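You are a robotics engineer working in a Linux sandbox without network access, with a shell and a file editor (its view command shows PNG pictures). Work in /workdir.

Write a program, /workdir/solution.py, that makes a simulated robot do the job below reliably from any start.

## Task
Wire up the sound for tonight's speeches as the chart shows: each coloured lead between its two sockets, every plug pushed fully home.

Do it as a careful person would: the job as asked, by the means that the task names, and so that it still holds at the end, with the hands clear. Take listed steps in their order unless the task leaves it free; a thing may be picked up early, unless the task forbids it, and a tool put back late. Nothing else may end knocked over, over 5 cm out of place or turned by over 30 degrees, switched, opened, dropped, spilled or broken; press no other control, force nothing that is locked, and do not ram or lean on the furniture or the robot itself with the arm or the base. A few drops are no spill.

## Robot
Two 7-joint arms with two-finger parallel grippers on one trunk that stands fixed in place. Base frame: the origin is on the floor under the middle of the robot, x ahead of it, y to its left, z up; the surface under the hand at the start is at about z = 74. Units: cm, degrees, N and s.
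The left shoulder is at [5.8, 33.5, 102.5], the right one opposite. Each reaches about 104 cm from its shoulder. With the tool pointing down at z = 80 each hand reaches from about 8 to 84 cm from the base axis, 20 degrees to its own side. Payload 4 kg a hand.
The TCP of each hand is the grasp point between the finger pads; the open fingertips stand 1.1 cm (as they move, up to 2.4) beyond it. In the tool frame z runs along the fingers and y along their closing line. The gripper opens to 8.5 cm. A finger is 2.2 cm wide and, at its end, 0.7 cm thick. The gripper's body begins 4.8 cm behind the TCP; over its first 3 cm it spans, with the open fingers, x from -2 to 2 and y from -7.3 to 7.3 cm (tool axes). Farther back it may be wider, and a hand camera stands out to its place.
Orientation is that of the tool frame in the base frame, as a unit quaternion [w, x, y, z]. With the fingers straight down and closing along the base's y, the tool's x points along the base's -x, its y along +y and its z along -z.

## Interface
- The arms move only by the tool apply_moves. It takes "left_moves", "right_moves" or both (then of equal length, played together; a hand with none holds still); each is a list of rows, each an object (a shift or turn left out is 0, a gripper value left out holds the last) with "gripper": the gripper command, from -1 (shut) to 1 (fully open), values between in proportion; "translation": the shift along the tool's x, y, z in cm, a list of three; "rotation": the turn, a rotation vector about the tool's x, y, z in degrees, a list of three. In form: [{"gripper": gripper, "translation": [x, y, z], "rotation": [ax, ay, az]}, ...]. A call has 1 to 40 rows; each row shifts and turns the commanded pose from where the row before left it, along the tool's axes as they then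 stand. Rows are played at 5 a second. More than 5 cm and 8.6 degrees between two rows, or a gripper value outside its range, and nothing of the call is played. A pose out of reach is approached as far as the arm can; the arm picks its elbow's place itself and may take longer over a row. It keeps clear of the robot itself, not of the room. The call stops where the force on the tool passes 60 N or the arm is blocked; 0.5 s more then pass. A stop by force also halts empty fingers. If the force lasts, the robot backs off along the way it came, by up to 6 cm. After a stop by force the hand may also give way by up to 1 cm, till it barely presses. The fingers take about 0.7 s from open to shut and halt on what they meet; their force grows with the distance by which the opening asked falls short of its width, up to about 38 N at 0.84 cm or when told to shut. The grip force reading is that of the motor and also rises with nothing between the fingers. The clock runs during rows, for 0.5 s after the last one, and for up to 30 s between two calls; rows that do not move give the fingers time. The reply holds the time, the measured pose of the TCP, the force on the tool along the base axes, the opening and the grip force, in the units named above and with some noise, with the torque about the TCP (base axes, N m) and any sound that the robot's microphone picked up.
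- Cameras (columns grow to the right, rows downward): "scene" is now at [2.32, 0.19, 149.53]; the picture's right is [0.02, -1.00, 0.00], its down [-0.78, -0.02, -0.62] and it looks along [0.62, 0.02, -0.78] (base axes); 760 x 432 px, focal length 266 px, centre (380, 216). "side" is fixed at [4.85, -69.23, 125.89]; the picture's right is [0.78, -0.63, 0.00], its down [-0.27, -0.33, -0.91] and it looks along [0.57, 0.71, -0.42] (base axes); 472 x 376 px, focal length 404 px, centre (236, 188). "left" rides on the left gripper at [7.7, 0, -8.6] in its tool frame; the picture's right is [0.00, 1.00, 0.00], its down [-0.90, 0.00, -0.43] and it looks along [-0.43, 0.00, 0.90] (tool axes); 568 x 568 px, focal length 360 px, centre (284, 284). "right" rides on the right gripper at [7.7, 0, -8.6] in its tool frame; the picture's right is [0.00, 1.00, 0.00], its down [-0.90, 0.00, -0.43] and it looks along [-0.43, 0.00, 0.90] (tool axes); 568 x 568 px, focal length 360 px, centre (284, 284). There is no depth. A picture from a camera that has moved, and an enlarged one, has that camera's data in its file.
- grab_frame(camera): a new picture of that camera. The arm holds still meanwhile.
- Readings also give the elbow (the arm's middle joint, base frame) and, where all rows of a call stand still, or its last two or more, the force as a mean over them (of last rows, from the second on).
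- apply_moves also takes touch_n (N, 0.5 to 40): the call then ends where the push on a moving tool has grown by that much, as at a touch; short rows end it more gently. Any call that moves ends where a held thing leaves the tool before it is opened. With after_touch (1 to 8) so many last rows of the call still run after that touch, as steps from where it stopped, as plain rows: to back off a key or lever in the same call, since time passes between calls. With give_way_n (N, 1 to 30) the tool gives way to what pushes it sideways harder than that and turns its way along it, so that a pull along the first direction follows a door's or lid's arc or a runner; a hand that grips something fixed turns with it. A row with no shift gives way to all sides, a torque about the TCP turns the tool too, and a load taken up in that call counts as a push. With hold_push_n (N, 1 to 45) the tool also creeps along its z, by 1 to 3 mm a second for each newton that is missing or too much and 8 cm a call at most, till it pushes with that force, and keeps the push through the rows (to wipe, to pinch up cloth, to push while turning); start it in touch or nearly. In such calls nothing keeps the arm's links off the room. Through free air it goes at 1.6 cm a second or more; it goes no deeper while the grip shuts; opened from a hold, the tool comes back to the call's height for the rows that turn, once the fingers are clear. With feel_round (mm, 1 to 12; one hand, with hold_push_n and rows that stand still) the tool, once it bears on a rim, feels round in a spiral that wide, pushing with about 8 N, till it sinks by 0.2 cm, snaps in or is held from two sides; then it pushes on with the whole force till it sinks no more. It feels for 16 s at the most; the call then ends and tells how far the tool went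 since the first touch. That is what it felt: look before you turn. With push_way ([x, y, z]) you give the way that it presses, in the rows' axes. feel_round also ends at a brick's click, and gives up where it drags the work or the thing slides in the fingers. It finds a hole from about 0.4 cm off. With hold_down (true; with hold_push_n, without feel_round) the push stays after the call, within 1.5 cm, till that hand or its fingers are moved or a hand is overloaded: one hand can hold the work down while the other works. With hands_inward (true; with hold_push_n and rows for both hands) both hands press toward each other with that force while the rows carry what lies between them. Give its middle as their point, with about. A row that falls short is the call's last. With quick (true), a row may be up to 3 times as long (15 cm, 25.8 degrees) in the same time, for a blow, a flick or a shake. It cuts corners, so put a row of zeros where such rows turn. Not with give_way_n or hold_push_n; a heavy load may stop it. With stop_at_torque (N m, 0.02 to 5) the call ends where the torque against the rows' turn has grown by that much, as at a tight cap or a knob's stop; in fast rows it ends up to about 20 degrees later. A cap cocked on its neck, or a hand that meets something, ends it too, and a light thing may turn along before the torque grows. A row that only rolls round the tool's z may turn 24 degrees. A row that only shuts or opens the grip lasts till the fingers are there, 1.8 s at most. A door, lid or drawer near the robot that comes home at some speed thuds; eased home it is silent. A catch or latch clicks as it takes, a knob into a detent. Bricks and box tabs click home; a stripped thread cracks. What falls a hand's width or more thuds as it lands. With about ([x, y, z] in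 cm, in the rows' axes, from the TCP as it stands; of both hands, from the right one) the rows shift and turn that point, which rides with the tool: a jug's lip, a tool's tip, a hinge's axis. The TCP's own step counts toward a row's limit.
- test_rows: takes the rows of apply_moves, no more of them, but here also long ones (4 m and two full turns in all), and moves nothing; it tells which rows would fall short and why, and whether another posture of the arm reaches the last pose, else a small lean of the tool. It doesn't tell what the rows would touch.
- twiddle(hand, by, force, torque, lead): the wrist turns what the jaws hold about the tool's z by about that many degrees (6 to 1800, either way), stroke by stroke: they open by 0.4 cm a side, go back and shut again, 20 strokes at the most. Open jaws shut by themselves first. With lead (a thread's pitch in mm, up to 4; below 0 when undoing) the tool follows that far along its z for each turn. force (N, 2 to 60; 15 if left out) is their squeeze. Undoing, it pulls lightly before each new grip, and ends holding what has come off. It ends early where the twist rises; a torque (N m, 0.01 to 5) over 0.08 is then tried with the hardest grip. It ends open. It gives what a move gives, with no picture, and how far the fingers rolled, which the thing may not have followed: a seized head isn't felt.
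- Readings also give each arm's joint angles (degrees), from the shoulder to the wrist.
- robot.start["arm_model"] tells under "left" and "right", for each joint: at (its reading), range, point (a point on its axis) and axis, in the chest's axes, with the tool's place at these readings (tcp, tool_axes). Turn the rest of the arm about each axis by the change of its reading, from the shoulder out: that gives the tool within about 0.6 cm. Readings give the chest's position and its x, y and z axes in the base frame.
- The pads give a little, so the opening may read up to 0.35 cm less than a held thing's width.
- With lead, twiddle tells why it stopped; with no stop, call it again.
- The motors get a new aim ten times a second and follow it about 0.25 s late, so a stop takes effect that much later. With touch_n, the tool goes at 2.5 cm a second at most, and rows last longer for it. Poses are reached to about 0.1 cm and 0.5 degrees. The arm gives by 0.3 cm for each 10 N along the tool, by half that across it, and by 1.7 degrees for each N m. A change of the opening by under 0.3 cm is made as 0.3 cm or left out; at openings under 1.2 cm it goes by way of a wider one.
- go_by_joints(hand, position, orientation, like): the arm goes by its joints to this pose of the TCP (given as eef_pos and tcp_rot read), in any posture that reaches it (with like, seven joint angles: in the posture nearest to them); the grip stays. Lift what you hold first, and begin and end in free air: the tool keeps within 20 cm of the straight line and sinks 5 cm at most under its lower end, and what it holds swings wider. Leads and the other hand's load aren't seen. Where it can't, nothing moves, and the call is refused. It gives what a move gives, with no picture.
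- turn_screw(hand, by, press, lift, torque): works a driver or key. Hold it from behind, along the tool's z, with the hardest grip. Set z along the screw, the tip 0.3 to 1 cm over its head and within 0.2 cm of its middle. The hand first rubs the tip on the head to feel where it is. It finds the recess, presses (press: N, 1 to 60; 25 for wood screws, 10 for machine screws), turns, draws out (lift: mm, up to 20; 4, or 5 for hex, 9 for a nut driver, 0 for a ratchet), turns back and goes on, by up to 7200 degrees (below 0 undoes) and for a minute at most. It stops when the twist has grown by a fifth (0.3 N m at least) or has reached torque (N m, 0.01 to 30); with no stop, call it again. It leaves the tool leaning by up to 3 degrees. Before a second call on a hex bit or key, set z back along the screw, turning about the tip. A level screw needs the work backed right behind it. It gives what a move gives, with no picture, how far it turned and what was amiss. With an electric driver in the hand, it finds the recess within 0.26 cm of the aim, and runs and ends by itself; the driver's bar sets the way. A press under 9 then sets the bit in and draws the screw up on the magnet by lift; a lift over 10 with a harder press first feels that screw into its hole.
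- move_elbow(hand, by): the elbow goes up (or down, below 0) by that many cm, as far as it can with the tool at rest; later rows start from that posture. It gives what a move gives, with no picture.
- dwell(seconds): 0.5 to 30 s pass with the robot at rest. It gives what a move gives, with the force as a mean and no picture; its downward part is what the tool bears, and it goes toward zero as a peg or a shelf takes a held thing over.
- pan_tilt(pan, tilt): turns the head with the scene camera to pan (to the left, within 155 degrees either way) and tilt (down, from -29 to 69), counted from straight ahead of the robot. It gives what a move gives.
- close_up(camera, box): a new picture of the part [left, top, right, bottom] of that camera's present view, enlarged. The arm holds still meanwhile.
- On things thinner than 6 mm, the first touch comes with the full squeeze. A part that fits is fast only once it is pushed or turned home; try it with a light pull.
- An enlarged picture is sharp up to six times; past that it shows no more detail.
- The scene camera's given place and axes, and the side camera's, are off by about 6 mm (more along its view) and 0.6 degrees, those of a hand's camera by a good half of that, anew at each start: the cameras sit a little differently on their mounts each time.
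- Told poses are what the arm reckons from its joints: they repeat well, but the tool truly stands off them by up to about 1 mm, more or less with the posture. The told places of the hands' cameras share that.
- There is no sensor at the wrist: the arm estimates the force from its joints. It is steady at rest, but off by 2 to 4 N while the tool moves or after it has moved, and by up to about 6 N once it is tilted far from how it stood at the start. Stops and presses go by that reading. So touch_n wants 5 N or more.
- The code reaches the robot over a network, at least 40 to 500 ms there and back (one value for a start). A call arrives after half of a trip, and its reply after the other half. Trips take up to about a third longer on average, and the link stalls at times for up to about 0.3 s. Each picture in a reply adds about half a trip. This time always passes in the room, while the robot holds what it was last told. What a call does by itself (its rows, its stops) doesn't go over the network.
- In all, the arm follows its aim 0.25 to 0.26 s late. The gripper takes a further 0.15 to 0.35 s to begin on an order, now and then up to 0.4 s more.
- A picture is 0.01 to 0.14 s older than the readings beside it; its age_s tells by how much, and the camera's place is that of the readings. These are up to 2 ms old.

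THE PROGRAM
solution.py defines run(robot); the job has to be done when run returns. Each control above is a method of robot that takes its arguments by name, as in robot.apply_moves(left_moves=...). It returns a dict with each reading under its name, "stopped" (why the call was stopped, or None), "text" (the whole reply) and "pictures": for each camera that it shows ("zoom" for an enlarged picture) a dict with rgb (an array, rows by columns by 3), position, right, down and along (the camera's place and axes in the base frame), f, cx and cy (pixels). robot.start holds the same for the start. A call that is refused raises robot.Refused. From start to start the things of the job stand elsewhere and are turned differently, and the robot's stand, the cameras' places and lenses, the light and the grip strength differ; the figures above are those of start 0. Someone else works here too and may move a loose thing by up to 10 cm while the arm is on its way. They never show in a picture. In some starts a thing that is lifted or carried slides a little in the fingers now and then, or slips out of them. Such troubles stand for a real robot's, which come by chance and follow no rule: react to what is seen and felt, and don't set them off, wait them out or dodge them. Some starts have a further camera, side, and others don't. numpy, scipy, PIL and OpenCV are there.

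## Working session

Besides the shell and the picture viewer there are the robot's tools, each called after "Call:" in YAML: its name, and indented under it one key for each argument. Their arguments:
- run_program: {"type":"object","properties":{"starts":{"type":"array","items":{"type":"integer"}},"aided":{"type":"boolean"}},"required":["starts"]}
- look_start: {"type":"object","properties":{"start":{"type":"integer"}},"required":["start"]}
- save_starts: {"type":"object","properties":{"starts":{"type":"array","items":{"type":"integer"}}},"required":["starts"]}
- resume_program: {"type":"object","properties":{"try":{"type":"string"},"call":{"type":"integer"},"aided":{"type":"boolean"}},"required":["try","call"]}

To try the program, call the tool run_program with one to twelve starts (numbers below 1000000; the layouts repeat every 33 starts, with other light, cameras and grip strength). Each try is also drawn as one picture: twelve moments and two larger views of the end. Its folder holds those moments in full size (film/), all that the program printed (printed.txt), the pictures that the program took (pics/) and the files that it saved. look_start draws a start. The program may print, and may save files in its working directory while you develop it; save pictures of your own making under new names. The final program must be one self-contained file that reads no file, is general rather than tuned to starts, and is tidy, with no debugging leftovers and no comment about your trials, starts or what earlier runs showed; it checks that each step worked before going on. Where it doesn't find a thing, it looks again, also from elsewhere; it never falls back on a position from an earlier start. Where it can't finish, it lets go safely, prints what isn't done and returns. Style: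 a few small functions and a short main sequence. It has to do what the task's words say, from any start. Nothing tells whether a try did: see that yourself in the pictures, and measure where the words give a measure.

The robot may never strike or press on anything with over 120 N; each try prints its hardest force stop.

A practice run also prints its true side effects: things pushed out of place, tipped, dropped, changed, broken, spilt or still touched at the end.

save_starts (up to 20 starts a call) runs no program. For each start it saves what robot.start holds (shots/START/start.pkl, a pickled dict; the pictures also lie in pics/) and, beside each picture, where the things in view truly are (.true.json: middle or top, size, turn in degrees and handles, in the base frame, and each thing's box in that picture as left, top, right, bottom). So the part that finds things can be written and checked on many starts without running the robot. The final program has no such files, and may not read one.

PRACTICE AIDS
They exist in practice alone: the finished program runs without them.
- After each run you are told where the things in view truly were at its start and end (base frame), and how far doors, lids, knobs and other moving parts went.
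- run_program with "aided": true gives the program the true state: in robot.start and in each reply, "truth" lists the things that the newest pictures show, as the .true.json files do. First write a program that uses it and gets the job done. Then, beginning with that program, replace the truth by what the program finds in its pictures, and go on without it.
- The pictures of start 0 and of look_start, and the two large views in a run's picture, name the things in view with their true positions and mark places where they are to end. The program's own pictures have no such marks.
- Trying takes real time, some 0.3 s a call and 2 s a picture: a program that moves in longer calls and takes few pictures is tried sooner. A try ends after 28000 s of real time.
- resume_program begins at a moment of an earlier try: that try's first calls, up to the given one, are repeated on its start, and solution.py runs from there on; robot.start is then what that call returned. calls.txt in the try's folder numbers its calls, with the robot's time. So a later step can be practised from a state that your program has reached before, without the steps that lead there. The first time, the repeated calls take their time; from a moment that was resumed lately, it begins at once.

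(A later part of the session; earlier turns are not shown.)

```bash
cd /workdir; d=$(ls -d runs/* | tail -1); grep -v '^   [0-9]' $d/out.txt | sed 's/array//g' | cut -c1-200; grep feel_ $d/out.txt
```

```text
[32] fit [ 0.01  0.03 -0.86 -0.24  0.04 -0.11] 33 11.77 [[ 64.44  64.49  64.52  64.56  64.59  64.62  64.64  64.7   64.75  64.78]
 [ 40.43  29.98  22.98  12.45   6.46   0.43  -5.63 -16.57 -28.48 -34.96]
 [ 77.3   77.25  77.22  77.16  77.14  77.11  77.08  77.02  76.96  76.93]]
[48] fit [-0.14  0.06  0.34  0.03 -0.02  0.16] 25 9.67 [[ 64.26  64.31  64.35  64.4   64.43  64.46  64.49  64.55  64.61  64.64]
 [ 42.14  31.54  24.6   12.57   6.6    0.61  -5.37 -17.87 -29.69 -36.1 ]
 [ 77.34  77.3   77.27  77.22  77.19  77.17  77.14  77.08  77.03  77.  ]]
[48] fit [ 1.13  0.23 -0.   -0.42  0.26  0.88] 10 0.21 [[ 64.44  64.49  64.52  64.48  64.51  64.54  64.56  64.55  64.61  64.64]
 [ 40.43  29.98  22.98  12.51   6.53   0.52  -5.5  -17.87 -29.69 -36.1 ]
 [ 77.3   77.25  77.22  77.19  77.16  77.14  77.11  77.08  77.03  77.  ]]
[51] ['white', 'white', 'yellow', 'yellow', 'green', 'red', 'blue', 'red', 'green', 'blue'] 0.15 29.6 (np.float64(-58.40000000000174), np.float64(59.99999999999994))
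[55] white [(([59.23, 42.72, 74.5 ]), 90), (([60.38,  3.67, 74.5 ]), -87)] [([59.0, 42.3, 74.6], -179.0, 90), ([60.2, 3.8, 74.6], 2.0, 90)]
[55] yellow [(([ 54.73, -35.95,  74.5 ]), -87), (([53.97,  5.  , 74.5 ]), 90)] [([53.8, 4.9, 74.7], -180.0, 90), ([54.5, -35.7, 74.7], 1.0, 90)]
[55] red [(([52.82, 29.29, 74.5 ]), 84), (([ 49.93, -17.61,  74.5 ]), -93)] [([52.6, 29.0, 74.7], 176.0, 90), ([49.7, -17.5, 74.7], -3.0, 90)]
[55] green [(([ 49.75, -34.51,  74.5 ]), -85), (([45.21, 26.58, 74.5 ]), 93)] [([45.1, 26.5, 74.6], 5.0, 90), ([49.6, -34.4, 74.6], -176.0, 90)]
[55] blue [(([38.03, 35.46, 74.5 ]), 94), (([ 43.11, -19.58,  74.5 ]), -84)] [([37.9, 35.3, 74.6], -175.0, 90), ([43.0, -19.5, 74.6], 6.0, 90)]
[57] table 0 1.6 [ 49.98 -44.97  76.47]
[60] table 0 0 [ 50.05 -45.01  76.43]
[63] table 10 2.4 [ 49.94 -45.05  76.58]
[66] table 18 2.4 [ 50.03 -45.08  76.65]
[69] [ 43.07 -19.57  74.5 ] -85.0 [([37.9, 35.3, 74.6], -175.0, 90), ([43.0, -19.5, 74.6], 6.0, 90)]
[76] held [-1.82  0.    2.45] [-0.98  0.    0.18]
[79] held [ 43.08 -19.57  79.58] [([38.0, 34.6, 74.6], -175.0, 90), ([43.0, -19.5, 79.6], 5.0, 90)]
[82] held [ 55.97 -36.13  79.55] [([39.7, 10.4, 74.6], 5.0, 90), ([55.8, -36.3, 79.6], 89.0, 90)]
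[85] held [ 60.46 -36.11  77.04] [([39.9, 9.5, 74.6], 33.0, 90), ([60.3, -36.2, 77.1], 88.0, 90)]
[92] aligned (0.2, 0) [-0.26  0.16  0.04]
[93] pushed [0.08 0.19 0.02] [-17.6  -2.    2.6] [([39.9, 9.2, 74.6], 177.0, 90), ([61.8, -36.0, 77.1], 85.0, 89)]
[101] aligned (0.1, 0) [-0.23  0.08 -0.  ]
[102] pushed [0.15 0.03 0.09] [-15.1  -3.2   4.1] [([39.9, 9.0, 74.6], 177.0, 90), ([61.9, -36.1, 77.1], 86.0, 89)]
[110] aligned (0, 0.2) [-0.23 -0.1   0.16]
[111] pushed [ 0.52 -0.03  0.2 ] [-8.9 -2.3  0. ] [([39.9, 8.8, 74.6], 172.0, 90), ([62.2, -36.2, 77.2], 87.0, 90)]
[115] aligned (0, -0.2) [-0.29 -0.01 -0.19]
[116] pushed [ 0.05 -0.07 -0.18] [-17.   -2.    4.1] [([39.9, 8.8, 74.6], 179.0, 90), ([61.8, -36.2, 76.9], 85.0, 89)]
[123] aligned (0, 0.1) [-0.33 -0.02  0.08]
[124] pushed [0.16 0.01 0.1 ] [-14.4  -2.2   2.5] [([39.9, 8.8, 74.6], 166.0, 90), ([61.9, -36.2, 77.1], 86.0, 89)]
[132] aligned (0, -0.1) [-0.22 -0.11 -0.11]
[133] pushed [ 0.09 -0.02  0.  ] [-17.1  -1.4   5.1] [([39.9, 8.8, 74.6], 170.0, 90), ([61.8, -36.2, 77.0], 86.0, 89)]
[141] aligned (0, 0) [-0.29  0.08 -0.11]
[142] pushed [ 0.08  0.05 -0.09] [-16.6  -1.8   2.8] [([39.9, 8.7, 74.6], 161.0, 90), ([61.8, -36.1, 77.0], 86.0, 89)]
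[145] held [ 60.61 -36.07  77.06] [([39.9, 8.7, 74.6], 53.0, 90), ([60.4, -36.1, 77.0], 90.0, 90)]
[147] felt [ 0.99 -0.01  0.17] [([39.9, 8.6, 74.6], 168.0, 90), ([62.7, -36.2, 77.2], 86.0, 89)]
[148] home [-0.4  -0.02  0.2 ] [-10.5  -1.3   1.8] ([62.7, -36.2, 77.2], 85.0, 89) []
[149] home [-0.17 -0.03  0.2 ] [-14.4  -1.2   3.3] ([63.0, -36.2, 77.2], 84.0, 89) []
[150] home [ 0.05 -0.02  0.2 ] [-18.7  -1.4   4.8] ([63.2, -36.2, 77.2], 84.0, 89) ['heard: snap']
[151] home [ 0.09 -0.02  0.14] [-23.6  -1.1   4. ] ([63.2, -36.2, 77.2], 89.0, 90) ['heard: snap']
[152] home [ 0.13 -0.03  0.08] [-28.7  -0.9   5.7] ([63.2, -36.2, 77.2], 91.0, 90) ['heard: snap']
[153] home [ 0.46 -0.02  0.02] [-29.4  -0.6   5.8] ([63.2, -36.2, 77.2], 91.0, 90) ['heard: snap']
[154] home [ 0.63 -0.03 -0.  ] [-31.5  -0.9   5.3] ([63.2, -36.2, 77.2], 90.0, 90) ['heard: snap']
[155] home [ 0.63 -0.04 -0.  ] [-40.1  -1.4   7.5] ([63.2, -36.2, 77.2], 90.0, 90) ['heard: snap']
[156] home [ 0.63 -0.03 -0.01] [-42.4   0.1   8.5] ([63.2, -36.2, 77.2], 89.0, 90) ['heard: snap']
[157] home [ 0.64 -0.03 -0.03] [-43.6   1.3  10.7] ([63.2, -36.2, 77.2], 89.0, 90) ['heard: snap']
[158] home [ 0.63 -0.03 -0.04] [-43.6   1.7  11.2] ([63.2, -36.2, 77.2], 88.0, 90) ['heard: snap']
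[159] home [ 0.64 -0.04 -0.05] [-43.5   1.9  11.7] ([63.2, -36.2, 77.2], 87.0, 89) ['heard: snap']
[160] home [ 0.63 -0.01 -0.05] [-43.6   2.1  11.9] ([63.2, -36.2, 77.2], 86.0, 89) ['heard: snap']
[161] home [ 0.63 -0.02 -0.07] [-43.4   2.3  12.4] ([63.2, -36.2, 77.2], 85.0, 89) ['heard: snap']
[162] home [ 0.63 -0.02 -0.07] [-43.3   2.7  12.7] ([63.2, -36.2, 77.2], 84.0, 89) ['heard: snap']
[163] home [ 0.62 -0.04 -0.1 ] [-6.8 -1.2  1.3] ([63.2, -36.2, 77.2], 83.0, 89) ['heard: snap']
[165] home [ 63.97 -36.14  77.08] [([39.9, 8.4, 74.6], 178.0, 90), ([63.2, -36.2, 77.2], 83.0, 89)]
[168] [([40.2, 8.5, 74.6], -174.0, 90), ([61.4, -37.0, 74.8], 55.0, 80)]
[171] [ 49.8  -17.61  74.5 ] -93.0 [([52.6, 29.0, 74.7], 176.0, 90), ([49.7, -17.5, 74.7], -3.0, 90)]
[176] held [-1.76  0.    2.83] [-0.95  0.    0.31]
[179] held [ 49.88 -17.61  79.77] [([52.6, 28.3, 74.7], 176.0, 90), ([49.9, -17.5, 79.8], -3.0, 90)]
[182] held [ 55.   -17.84  79.57] [([51.1, 20.7, 74.7], -14.0, 90), ([54.8, -17.9, 79.5], 91.0, 90)]
[185] held [ 59.49 -17.9   77.07] [([51.2, 20.5, 74.7], -13.0, 90), ([59.3, -18.0, 77.0], 91.0, 90)]
[190] aligned (0.2, 0) [-0.33  0.21 -0.02]
[191] pushed [ 0.14  0.24 -0.12] [-11.9  -1.6   1.8] [([51.2, 20.4, 74.7], -12.0, 90), ([61.0, -17.7, 76.9], 93.0, 91)]
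[194] aligned (0.1, 0) [-0.3   0.09  0.02]
[195] pushed [0.75 0.04 0.05] [-1.9 -1.9  1.4] [([51.1, 20.3, 74.7], -12.0, 90), ([61.6, -17.9, 77.1], 100.0, 92)]
[203] aligned (0, 0.2) [-0.32  0.03  0.19]
[204] pushed [0.7  0.01 0.22] [-2.5 -1.  -1.9] [([51.1, 20.2, 74.7], -12.0, 90), ([61.6, -18.0, 77.2], 90.0, 90)]
[212] aligned (0, -0.2) [-0.29  0.11 -0.28]
[213] pushed [ 0.14  0.11 -0.38] [-12.5  -2.4   2.8] [([51.1, 20.2, 74.7], -10.0, 90), ([61.0, -17.9, 76.7], 92.0, 90)]
[221] aligned (0, 0.1) [-0.24 -0.06  0.08]
[222] pushed [ 0.73 -0.02  0.13] [-3.3  0.3 -1.1] [([51.1, 20.2, 74.7], -11.0, 90), ([61.6, -18.0, 77.1], 96.0, 91)]
[230] aligned (0, -0.1) [-0.36  0.09 -0.11]
[231] pushed [0.68 0.01 0.02] [-2.5 -2.4  0. ] [([51.1, 20.2, 74.7], -11.0, 90), ([61.5, -17.9, 77.0], 106.0, 93)]
[235] aligned (0, 0) [-0.3   0.01  0.01]
[236] pushed [0.74 0.01 0.02] [-4.1 -1.7 -1.8] [([51.1, 20.1, 74.7], -11.0, 90), ([61.6, -18.0, 77.1], 105.0, 92)]
[239] held [ 59.75 -17.92  77.12] [([51.1, 20.1, 74.7], -12.0, 90), ([59.6, -18.0, 77.1], 104.0, 92)]
[241] felt [ 2.1  -0.02 -0.02] [([51.0, 19.9, 74.7], 14.0, 90), ([62.9, -18.0, 77.1], 96.0, 91)]
[242] home [-0.88 -0.03  0.08] [-10.4  -1.6   1.6] ([62.9, -18.0, 77.1], 95.0, 91) ['heard: pop']
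[243] home [-0.89 -0.02  0.06] [-15.7  -2.5   3.3] ([62.9, -18.0, 77.1], 95.0, 91) ['heard: pop']
[244] home [-0.85 -0.01  0.02] [-21.4  -3.7   5.1] ([62.9, -18.0, 77.1], 96.0, 92) ['heard: pop']
[245] home [-0.68 -0.03  0.01] [-25.5  -4.4   7.1] ([62.9, -18.0, 77.1], 96.0, 92) ['heard: pop']
[246] home [-0.53 -0.02 -0.  ] [-31.1  -4.6   7.8] ([62.9, -18.0, 77.1], 96.0, 92) ['heard: pop']
[247] home [-0.37 -0.03 -0.02] [-37.5  -5.5   7.2] ([62.9, -18.0, 77.1], 96.0, 92) ['heard: pop']
[248] home [-0.26 -0.02 -0.02] [-43.5  -6.6   8.2] ([62.9, -18.0, 77.1], 96.0, 92) ['heard: pop']
[249] home [-0.2  -0.01 -0.02] [-46.8  -7.5   9.5] ([62.9, -18.0, 77.1], 96.0, 92) ['heard: pop']
[251] home [ 63.85 -17.88  77.08] [([51.0, 19.8, 74.7], 16.0, 90), ([62.9, -18.0, 77.1], 96.0, 92)]
[254] [([51.0, 19.8, 74.7], 10.0, 90), ([62.9, -18.0, 77.1], 95.0, 91)]
[260] END real 432
   147 t196.5 r 3r feel_round=4 hold_push_n=12 [62.04, -36.11, 79.32] y0.0 t9.3 F [-3.8, -0.8, -0.7] g 1.2 STOP 3 (right hand): it sank and bears again, or is held from two sides; the commanded pose is now t the right tool went since the first touch: [0.95, -0.21, -0.33]
   241 t301.4 r 3r feel_round=4 hold_push_n=12 [61.18, -17.91, 79.4] y0.2 t16.1 F [-3.6, -0.5, -0.5] g 1.44 STOP 3 (right hand): it sank and bears again, or is held from two sides; the commanded pose is now t the right tool went since the first touch: [2.03, -0.32, -0.15] stops so far: 1
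```

```bash
cd /workdir && ls && ls runs && cat src/a_head.py src/b_arm.py
```

```text
dv.py
exp1.py
g.py
kin.py
lib0.py
m.py
mont.py
pics
rect.py
runs
shots
solution.py
src
st.py
start0
t1.py
t2.py
t3.py
v
vis0.py
003_start0
004_start0
005_start0
006_start0
007_start19
007_start20
007_start21
007_start24
007_start31
007_start4
007_start6
007_start9
008_start8
"""Wire up the sound units as the chart shows.

The head camera reads the chart and maps the leads. The hand cameras measure the sockets and the
plug between the fingers. Each plug is freed if need be, picked up, lined up and pushed home.
Lengths are in cm, angles in degrees and forces in N, all in the robot's base frame.
"""
from collections import Counter, namedtuple

import cv2
import numpy as np
from scipy import ndimage
from scipy.optimize import least_squares
from scipy.sparse.csgraph import dijkstra
from scipy.spatial.distance import cdist
from scipy.spatial.transform import Rotation

X, Y, Z = np.eye(3)
SIDE = {"left": 1, "right": -1}
TABLE = 74.0
SOCKET_HEIGHT = 3.2
RING_RADIUS = 0.95
BODY = 3.0  # length of a plug's body
SLEEVE = 1.0  # length of the cone between body and cord
CELL = 0.1  # grid step of the table maps

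Kind = namedtuple("Kind", "radius pin pin_radius hue")
KINDS = {
    "white": Kind(0.6, 1.0, 0.275, None),
    "yellow": Kind(0.7, 3.0, 0.32, 50),
    "red": Kind(0.7, 3.0, 0.32, 2),
    "green": Kind(0.6, 1.4, 0.175, 135),
    "blue": Kind(0.6, 1.4, 0.175, 210),
}
LABEL = {colour: number for number, colour in enumerate(KINDS, 1)}
SOCKETS = 2 * len(KINDS)


class Setback(Exception):
    """A step did not work."""


def unit(v):
    return v / np.maximum(np.linalg.norm(v, axis=-1, keepdims=True), 1e-9)


def heading(yaw):
    return np.array([np.cos(np.radians(yaw)), np.sin(np.radians(yaw)), 0.0])


def yaw_of(v):
    return float(np.degrees(np.arctan2(v[1], v[0])))


def sheet(origin, row_axis, rows, column_axis, columns):
    """A plane grid of points."""
    return origin + np.multiply.outer(rows, row_axis)[:, None] + np.multiply.outer(columns, column_axis)


# ---------------------------------------------------------------- pictures

def project(pic, points):
    d = points - pic["position"]
    scale = pic["f"] / np.maximum(d @ pic["along"], 1e-3)
    return np.stack([pic["cx"] + scale * (d @ pic["right"]), pic["cy"] + scale * (d @ pic["down"])], -1)


def remounted(pic, error):
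    """The picture with its camera shifted by error[:3] and turned by error[3:], in its own axes."""
    axes = np.c_[pic["right"], pic["down"], pic["along"]]
    right, down, along = (axes @ Rotation.from_rotvec(error[3:], degrees=True).as_matrix()).T
    return dict(pic, position=pic["position"] + axes @ error[:3], right=right, down=down, along=along)


def sample(image, pixels):
    at = (pixels - 0.5).astype(np.float32)
    return cv2.remap(image.astype(np.float32), at[..., 0], at[..., 1], cv2.INTER_LINEAR)


def inset(pic, pixels):
    """How far pixels lie inside the picture's border."""
    return np.minimum(pixels, pic["rgb"].shape[1::-1] - pixels).min(-1)


def flatten(pics, grid):
    """What the pictures show at a grid of points; black where none shows it."""
    image, best = np.zeros(grid.shape, np.float32), np.ones(grid.shape[:2])
    for pic in pics:
        pixels = project(pic, grid)
        depth = inset(pic, pixels)
        image = np.where((depth > best)[..., None], sample(pic["rgb"], pixels), image)
        best = np.maximum(best, depth)
    return image


class Camera:
    """A camera whose pictures are corrected for how it sits on its mount."""

    def __init__(self, robot, name):
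        self.robot, self.name, self.error = robot, name, np.zeros(6)

    def picture(self):
        return remounted(self.robot.grab_frame(camera=self.name)["pictures"][self.name], self.error)

    def close_up(self, view, points):
        """An enlarged picture of that part of the present view which holds the points."""
        pixels = project(view, np.reshape(points, (-1, 3)))
        size = np.array(view["rgb"].shape[1::-1])
        low = np.clip(pixels.min(0), 0, size - 40)
        box = [int(v) for v in (*low, *np.clip(pixels.max(0), low + 40, size))]
        return remounted(self.robot.close_up(camera=self.name, box=box)["pictures"]["zoom"], self.error)


# ---------------------------------------------------------------- arms

FINGERTIP = 2.35  # how far the nearly shut fingertips stand beyond the TCP
FINGER_HALF_WIDTH, FINGER_THICKNESS = 1.1, 0.75


def attitude(yaw, tilt=0.0, lean=0.0):
    """Fingers down, the camera behind them as seen along yaw; tilt swings them ahead, lean to the left."""
    return Rotation.from_euler("xyz", [lean, -tilt, yaw], degrees=True).as_matrix() @ np.diag([-1.0, 1, -1])


def hand_outline(gap):
    """Points on the outside of the hand, in its own frame."""
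    sections = [(FINGERTIP, -1.1, 1.1, gap / 2 + 0.75), (0.8, -1.1, 1.1, gap / 2 + 1.4),
                (-1.0, -1.2, 1.2, gap / 2 + 1.7), (-2.2, -1.6, 1.6, gap / 2 + 3.2), (-4.8, -2, 2, gap / 2 + 4.6),
                (-7.5, -2, 2, 6.5), (-7.9, -3.8, 3.8, 4.3), (-14, -4.6, 4.6, 4.6)]
    points = [(x, y, z) for z, low, high, wide in sections for x in (low, high) for y in np.linspace(-wide, wide, 7)]
    return np.array(points + [(x, y, z) for x in (6, 11) for y in (-2.5, 2.5) for z in (-7.5, -12)])


class Arm:
    """One arm, with the pose that it was last told to take."""

    def __init__(self, robot, name, sounds):
        self.robot, self.name, self.sounds = robot, name, sounds
        self.reading = robot.start
        self.aim = self.pose()
        self.camera = Camera(robot, name)
        self.shoulder = np.add(robot.start["chest position"], robot.start["arm_model"][name]["point"][1])
        self.sockets = {}

    def read(self, what):
        return np.array(self.reading[f"{self.name}_{what}"], float)

    def pose(self):
        return self.read("eef_pos"), Rotation.from_quat(np.roll(self.read("tcp_rot"), -1)).as_matrix()

    def play(self, rows, **options):
        """Play rows; tell why they were stopped, if they were."""
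        self.reading = self.robot.apply_moves(**{f"{self.name}_moves": rows}, **options)
        self.sounds += [line for line in self.reading["text"].splitlines() if line.startswith("heard")]
        if self.reading["stopped"]:
            self.aim = self.pose()
        return self.reading["stopped"]

    def move(self, position, rotation=None, step=4.0, gap=None, **options):
        """Go straight to a pose, by step cm a row; tell why the move was stopped, if it was."""
        start, turned = self.aim
        rotation = turned if rotation is None else rotation
        turn = Rotation.from_matrix(rotation @ turned.T).as_rotvec()
        count = 1 + int(max(np.linalg.norm(position - start) / step, np.degrees(np.linalg.norm(turn)) / min(8, 3 * step)))
        rows = []
        for i in range(count):
            axes = Rotation.from_rotvec(turn * i / count).as_matrix() @ turned
            rows.append({"translation": ((position - start) @ axes / count).tolist(),
                         "rotation": (np.degrees(turn) @ axes / count).tolist()})
        if gap is not None:
            rows[0]["gripper"] = gap / 4.25 - 1
        self.aim = position, rotation
        for first in range(0, count, 40):
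            if self.play(rows[first:first + 40], **options):
                break
        return self.reading["stopped"]

    def go(self, *pose, **options):
        """A move that has to arrive."""
        if self.move(*pose, **options):
            raise Setback(f"the {self.name} arm was held up")

    def shift(self, vector, **options):
        return self.move(self.aim[0] + vector, **options)

    def settle(self, position, rotation, point=np.zeros(3), tolerance=0.05):
        """Correct by small steps till a point of the tool stands where that pose puts it."""
        for _ in range(6):
            at, turned = self.pose()
            miss = position + rotation @ point - at - turned @ point
            if np.linalg.norm(miss) < tolerance:
                break
            self.shift(miss * min(0.7, 0.3 / np.linalg.norm(miss)))

    def grip(self, gap):
        self.play([{"gripper": gap / 4.25 - 1}])
        return self.read("finger_gap")

    def reaches(self, position, rotation):
        wrist = position - 31 * rotation[:, 2] - self.shoulder
        twist = SIDE[self.name] * (yaw_of(-rotation[:, 0]) - yaw_of(wrist))
        return 27 < np.linalg.norm(wrist) < 71 and -185 < twist < 160

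    def park(self):
        """Rise and go to the side of the table, out of the head camera's view."""
        self.shift(Z * max(0.0, TABLE + 14 - self.aim[0][2]))
        self.move(np.array([38, SIDE[self.name] * 55, TABLE + 20]), attitude(0))

    def flip_wrist(self):
        """Take the wrist posture in which the hand can turn far both ways from straight ahead."""
        for x, y in ((38, 42), (36, 50), (42, 36)):
            if self.read("joint angles")[5] < 0:
                return
            self.move(np.array([x, SIDE[self.name] * y, TABLE + 30]), attitude(0))
            flipped = (self.read("joint angles") * [1, 1, 1, 1, 1, -1, 1] + [180, 180, 180, 180, 0, 180, 0]) % 360 - 180
            try:
                self.reading = self.robot.go_by_joints(
                    hand=self.name, position=self.aim[0].tolist(), orientation=[0, 0, 1, 0],
                    like=np.clip(flipped, -172, 172).tolist())
            except self.robot.Refused:
                continue
            self.aim = self.pose()
```

```bash
cd /workdir && cat src/c_sockets.py
```

```text
# ---------------------------------------------------------------- sockets and chart

def edge_field(image, blur, floor):
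    """Edge directions as complex numbers of twice their angle; a clear edge has length 1."""
    image = cv2.GaussianBlur(image.astype(np.float32), (0, 0), blur)
    slope = (cv2.Sobel(image, cv2.CV_32F, 1, 0) + 1j * cv2.Sobel(image, cv2.CV_32F, 0, 1)) / 8
    return (slope ** 2).mean(2) / ((abs(slope) ** 2).mean(2) + floor ** 2)


def roundness(image, radius):
    """For each pixel, how much of a circle of that radius lies around it (1 at most)."""
    edges = edge_field(image, 1.0, 1.5)
    span = np.arange(-int(radius) - 3, int(radius) + 4)
    offset = np.add.outer(1j * span, span)
    ring = np.exp(-(abs(offset) - radius) ** 2 / 2)
    kernel = ring * np.exp(2j * np.angle(offset)) / ring.sum()
    return sum(cv2.filter2D(part(edges).copy(), -1, part(kernel).copy()) for part in (np.real, np.imag))


def row_of_circles(image, radius):
    """(row, column) of one circle for each socket, in a nearly level line from left to right."""
    score = np.max([roundness(image, radius * size) for size in (0.88, 1, 1.12)], 0)
    peaks = np.argwhere((score == ndimage.maximum_filter(score, int(2 * radius))) & (score > 0.3))
    peaks = peaks[np.argsort(-score[tuple(peaks.T)])][:80]
    lines = []
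    for first in peaks[:20]:
        for slope in np.arange(-0.2, 0.2, 0.004):
            on_line = peaks[abs((peaks - first) @ [1, -slope]) < radius / 2][:SOCKETS]
            if len(on_line) == SOCKETS:
                lines.append((score[tuple(on_line.T)].min(), on_line[np.argsort(on_line[:, 1])]))
    quality, circles = max(lines, key=lambda line: line[0], default=(0, None))
    if quality < 0.6:
        raise Setback("the row of sockets is not in sight")
    return circles


def spot_sockets(head, distance):
    """Rough places of the sockets, from left to right, and the pictures that show them."""
    view = head.picture()
    grid = sheet(X * distance, Z, np.arange(TABLE + 18, TABLE - 12, -0.1), Y, np.arange(60, -60, -0.1))
    pics = [head.close_up(view, part) for part in (grid[:, :620], grid[:, -620:])]
    rays = grid[tuple(row_of_circles(flatten(pics, grid), RING_RADIUS / 0.1).T)] - view["position"]
    return view["position"] + rays * (TABLE + SOCKET_HEIGHT - view["position"][2]) / rays[:, 2:], pics


def read_chart(head, sockets):
    """The colour that the chart behind the units gives to each socket, from left to right."""
    grid = sheet(sockets.mean(0) + X * 16, Z, np.arange(50, 12, -0.1), Y, np.arange(38, -38, -0.1))
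    image = flatten([head.close_up(head.picture(), grid)], grid)
    dots = cv2.blur(image, (7, 7))[tuple(row_of_circles(image, 8.3).T)]
    hue, saturation, _ = cv2.cvtColor((dots / dots[dots.min(1).argmax()])[None], cv2.COLOR_RGB2HSV)[0].T
    tinted = [colour for colour, kind in KINDS.items() if kind.hue]
    colours = ["white" if s < 0.25 else min(tinted, key=lambda colour: hue_gap(h, colour))
               for h, s in zip(hue, saturation)]
    if any(colours.count(colour) != 2 for colour in KINDS):
        raise Setback("the chart could not be read")
    return colours


def hue_gap(hue, colour):
    return abs((hue - KINDS[colour].hue + 180) % 360 - 180)


def find_ring(pic, guess, along, span):
    """The pixel of the middle of a socket's ring near the guess, or None if it is not in full view."""
    steps = np.arange(-span - 1.2, span + 1.2, 0.06)
    grid = sheet(guess, Z, steps, along, steps)
    score = roundness(flatten([pic], grid), RING_RADIUS / 0.06)
    middle = grid[np.unravel_index(score.argmax(), score.shape)]
    angles, radii = np.radians(np.arange(0, 360, 5)), RING_RADIUS + np.arange(-0.25, 0.25, 0.005)
    terms = np.c_[np.cos(angles), np.sin(angles), np.cos(2 * angles), np.sin(2 * angles), np.ones(72)]
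    spokes = middle + (terms[:, :2] @ [along, Z])[:, None] * radii[:, None]
    change = ndimage.gaussian_filter1d(flatten([pic], spokes), 7, axis=1, order=1)
    rim = radii[np.linalg.norm(change, axis=2).argmax(1)]
    fit = least_squares(lambda c: terms @ c - rim, [0, 0, 0, 0, RING_RADIUS], loss="cauchy", f_scale=0.02)
    if score.max() < 0.5 or np.mean(abs(fit.fun) < 0.06) < 0.75:
        return None
    return project(pic, middle + fit.x[:2] @ [along, Z])


class Bench:
    """The row of units and the table top in front of it."""

    UNIT_HEIGHT, KNOB_HEIGHT, SPEAKER_HEIGHT = 7.0, 9.5, 18.5
    SPEAKER, SPEAKER_HALF_WIDTH = 7, 5.7  # the speaker has the eighth socket from the left

    def __init__(self, sockets):
        self.sockets = sockets
        self.origin = np.r_[sockets.mean(0)[:2], TABLE]
        self.yaw = yaw_of(sockets[0] - sockets[-1]) - 90
        self.inward, self.along = heading(self.yaw), heading(self.yaw + 90)
        self.front_edge, self.ends = 40.0, (-64.0, 64.0)
        self.filled = set()

    def depth(self, points):
        """Distance in front of the units' faces."""
        return (self.origin - points) @ self.inward

    def margin(self, points):
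        """Distance from the table's free edges."""
        across = (points - self.origin) @ self.along
        return np.minimum.reduce([self.front_edge - self.depth(points), across - self.ends[0], self.ends[1] - across])

    def top_view(self, head):
        """The table top as a flat image, its grid and the pictures it was made of."""
        grid = sheet(self.origin + Z * 0.5, -self.inward, np.arange(-6, self.front_edge + 1, CELL),
                     self.along, np.arange(self.ends[1], self.ends[0], -CELL))
        view = head.picture()
        pics = [head.close_up(view, grid[:, max(part[0] - 10, 0):part[-1] + 10])
                for part in np.array_split(np.arange(grid.shape[1]), 2)]
        return flatten(pics, grid), grid, pics

    def find_edges(self, head):
        image, grid, _ = self.top_view(head)
        depth, across = self.depth(grid[:, 0]), (grid[0] - self.origin) @ self.along
        rows, columns = (depth > 3) & (depth < 18), abs(across) < 35
        hsv = cv2.cvtColor(image / np.median(image[rows][:, columns], (0, 1)), cv2.COLOR_RGB2HSV)
        grey = (hsv[..., 1] < 0.2) & (hsv[..., 2] > 0.35)
        self.front_edge = depth[grey[:, columns].mean(1) > 0.5].max() - 0.9
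        self.ends = tuple(across[grey[rows].mean(0) > 0.5][[-1, 0]])

    def blocks(self, points, room=0.3):
        """Whether any of the points comes too near a unit or a plug that sits in its socket."""
        depth, height = self.depth(points) - room, points[:, 2] - TABLE - room
        aside = abs((points[:, None] - self.sockets) @ self.along) - room
        hit = (depth < 0) & (height < self.UNIT_HEIGHT) | (depth < -2) & (height < self.KNOB_HEIGHT) | (depth < -8)
        hit |= (depth < 0.3) & (aside[:, self.SPEAKER] < self.SPEAKER_HALF_WIDTH) & (height < self.SPEAKER_HEIGHT)
        hit |= (depth < 7) & (aside[:, list(self.filled)] < 0.8).any(1) & (height < SOCKET_HEIGHT + 0.7)
        return bool(hit.any())


def fit_camera(sightings, sockets, free):
    """A camera's mounting error from (picture, socket, pixel) sightings, and the sockets' places if free."""
    def places(guess):
        x, z = guess[6:10].reshape(2, 2) @ [np.ones(SOCKETS), sockets[:, 1] / 40]
        return np.c_[x + sockets[:, 0].mean(), guess[10:] + sockets[:, 1], z + sockets[:, 2].mean()] if free else sockets

    def misfit(guess):
        at = places(guess)
        pixels = [project(remounted(pic, guess[:6]), at[socket]) - pixel for pic, socket, pixel in sightings]
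        return np.r_[np.ravel(pixels) / 0.3, guess[:6] / 0.6, guess[6:] / 5]

    fit = least_squares(misfit, np.zeros(10 + SOCKETS), loss="soft_l1")
    if len(sightings) < 8 or np.median(abs(fit.fun[:2 * len(sightings)])) > 3:
        raise Setback("the sockets could not be measured")
    note("fit", fit.x[:6], len(sightings), np.std(fit.fun[:2 * len(sightings)]) * 0.3, places(fit.x).T)  #DEV
    return fit.x[:6], places(fit.x)


def sight_rings(pics, bench, span):
    seen = [(pic, socket, find_ring(pic, place, bench.along, span)) for pic in pics
            for socket, place in enumerate(bench.sockets) if inset(pic, project(pic, place)) > 15]
    return [sighting for sighting in seen if sighting[2] is not None]


def measure_sockets(arm, bench):
    """Look at the sockets on this arm's side from several poses, which also calibrates its camera."""
    side = SIDE[arm.name]
    own = bench.sockets[side * bench.sockets[:, 1] > -8]
    middle = (own[0] + own[-1]) / 2
    pics = []
    for depth, aside, height, yaw, tilt in ((15, 12, 13, 0, 25), (11, 12, 7, -40, 20), (10, 3, 13, -65, 0),
                                            (10, 0, 4, 0, 40), (15, -10, 13, 0, 25), (11, -10, 7, 40, 20),
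                                            (10, -3, 13, 65, 0)):
        arm.move(middle - bench.inward * depth + bench.along * side * aside + Z * height,
                 attitude(bench.yaw + side * yaw, tilt), gap=8.5)
        pics.append(arm.camera.picture())
    arm.park()
    sightings = sight_rings(pics, bench, 2.8)
    arm.camera.error, places = fit_camera(sightings, bench.sockets, free=True)
    arm.sockets = {socket: places[socket] for _, socket, _ in sightings}


def get_bearings(robot, head, arms):
    """The measured bench and the colour of the lead for each socket."""
    for pan, tilt, distance in ((0, 45, 65), (0, 42, 75), (5, 47, 55), (-5, 44, 65)):
        try:
            for camera in (head, *(arm.camera for arm in arms)):
                camera.error = np.zeros(6)
            robot.pan_tilt(pan=pan, tilt=tilt)
            rough, pics = spot_sockets(head, distance)
            wiring = read_chart(head, rough)
            for arm in arms:
                measure_sockets(arm, Bench(rough))
            places = [[arm.sockets[socket] for arm in arms if socket in arm.sockets] for socket in range(SOCKETS)]
            if not all(places):
                raise Setback("a socket was not measured")
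            bench = Bench(np.array([np.mean(seen, 0) for seen in places]))
            head.error, _ = fit_camera(sight_rings(pics, bench, 3.0), bench.sockets, free=False)
            bench.find_edges(head)
            return bench, wiring
        except Setback as setback:
            print(f"Looking again: {setback}.")
    raise Setback("the units and their chart were not found")
```

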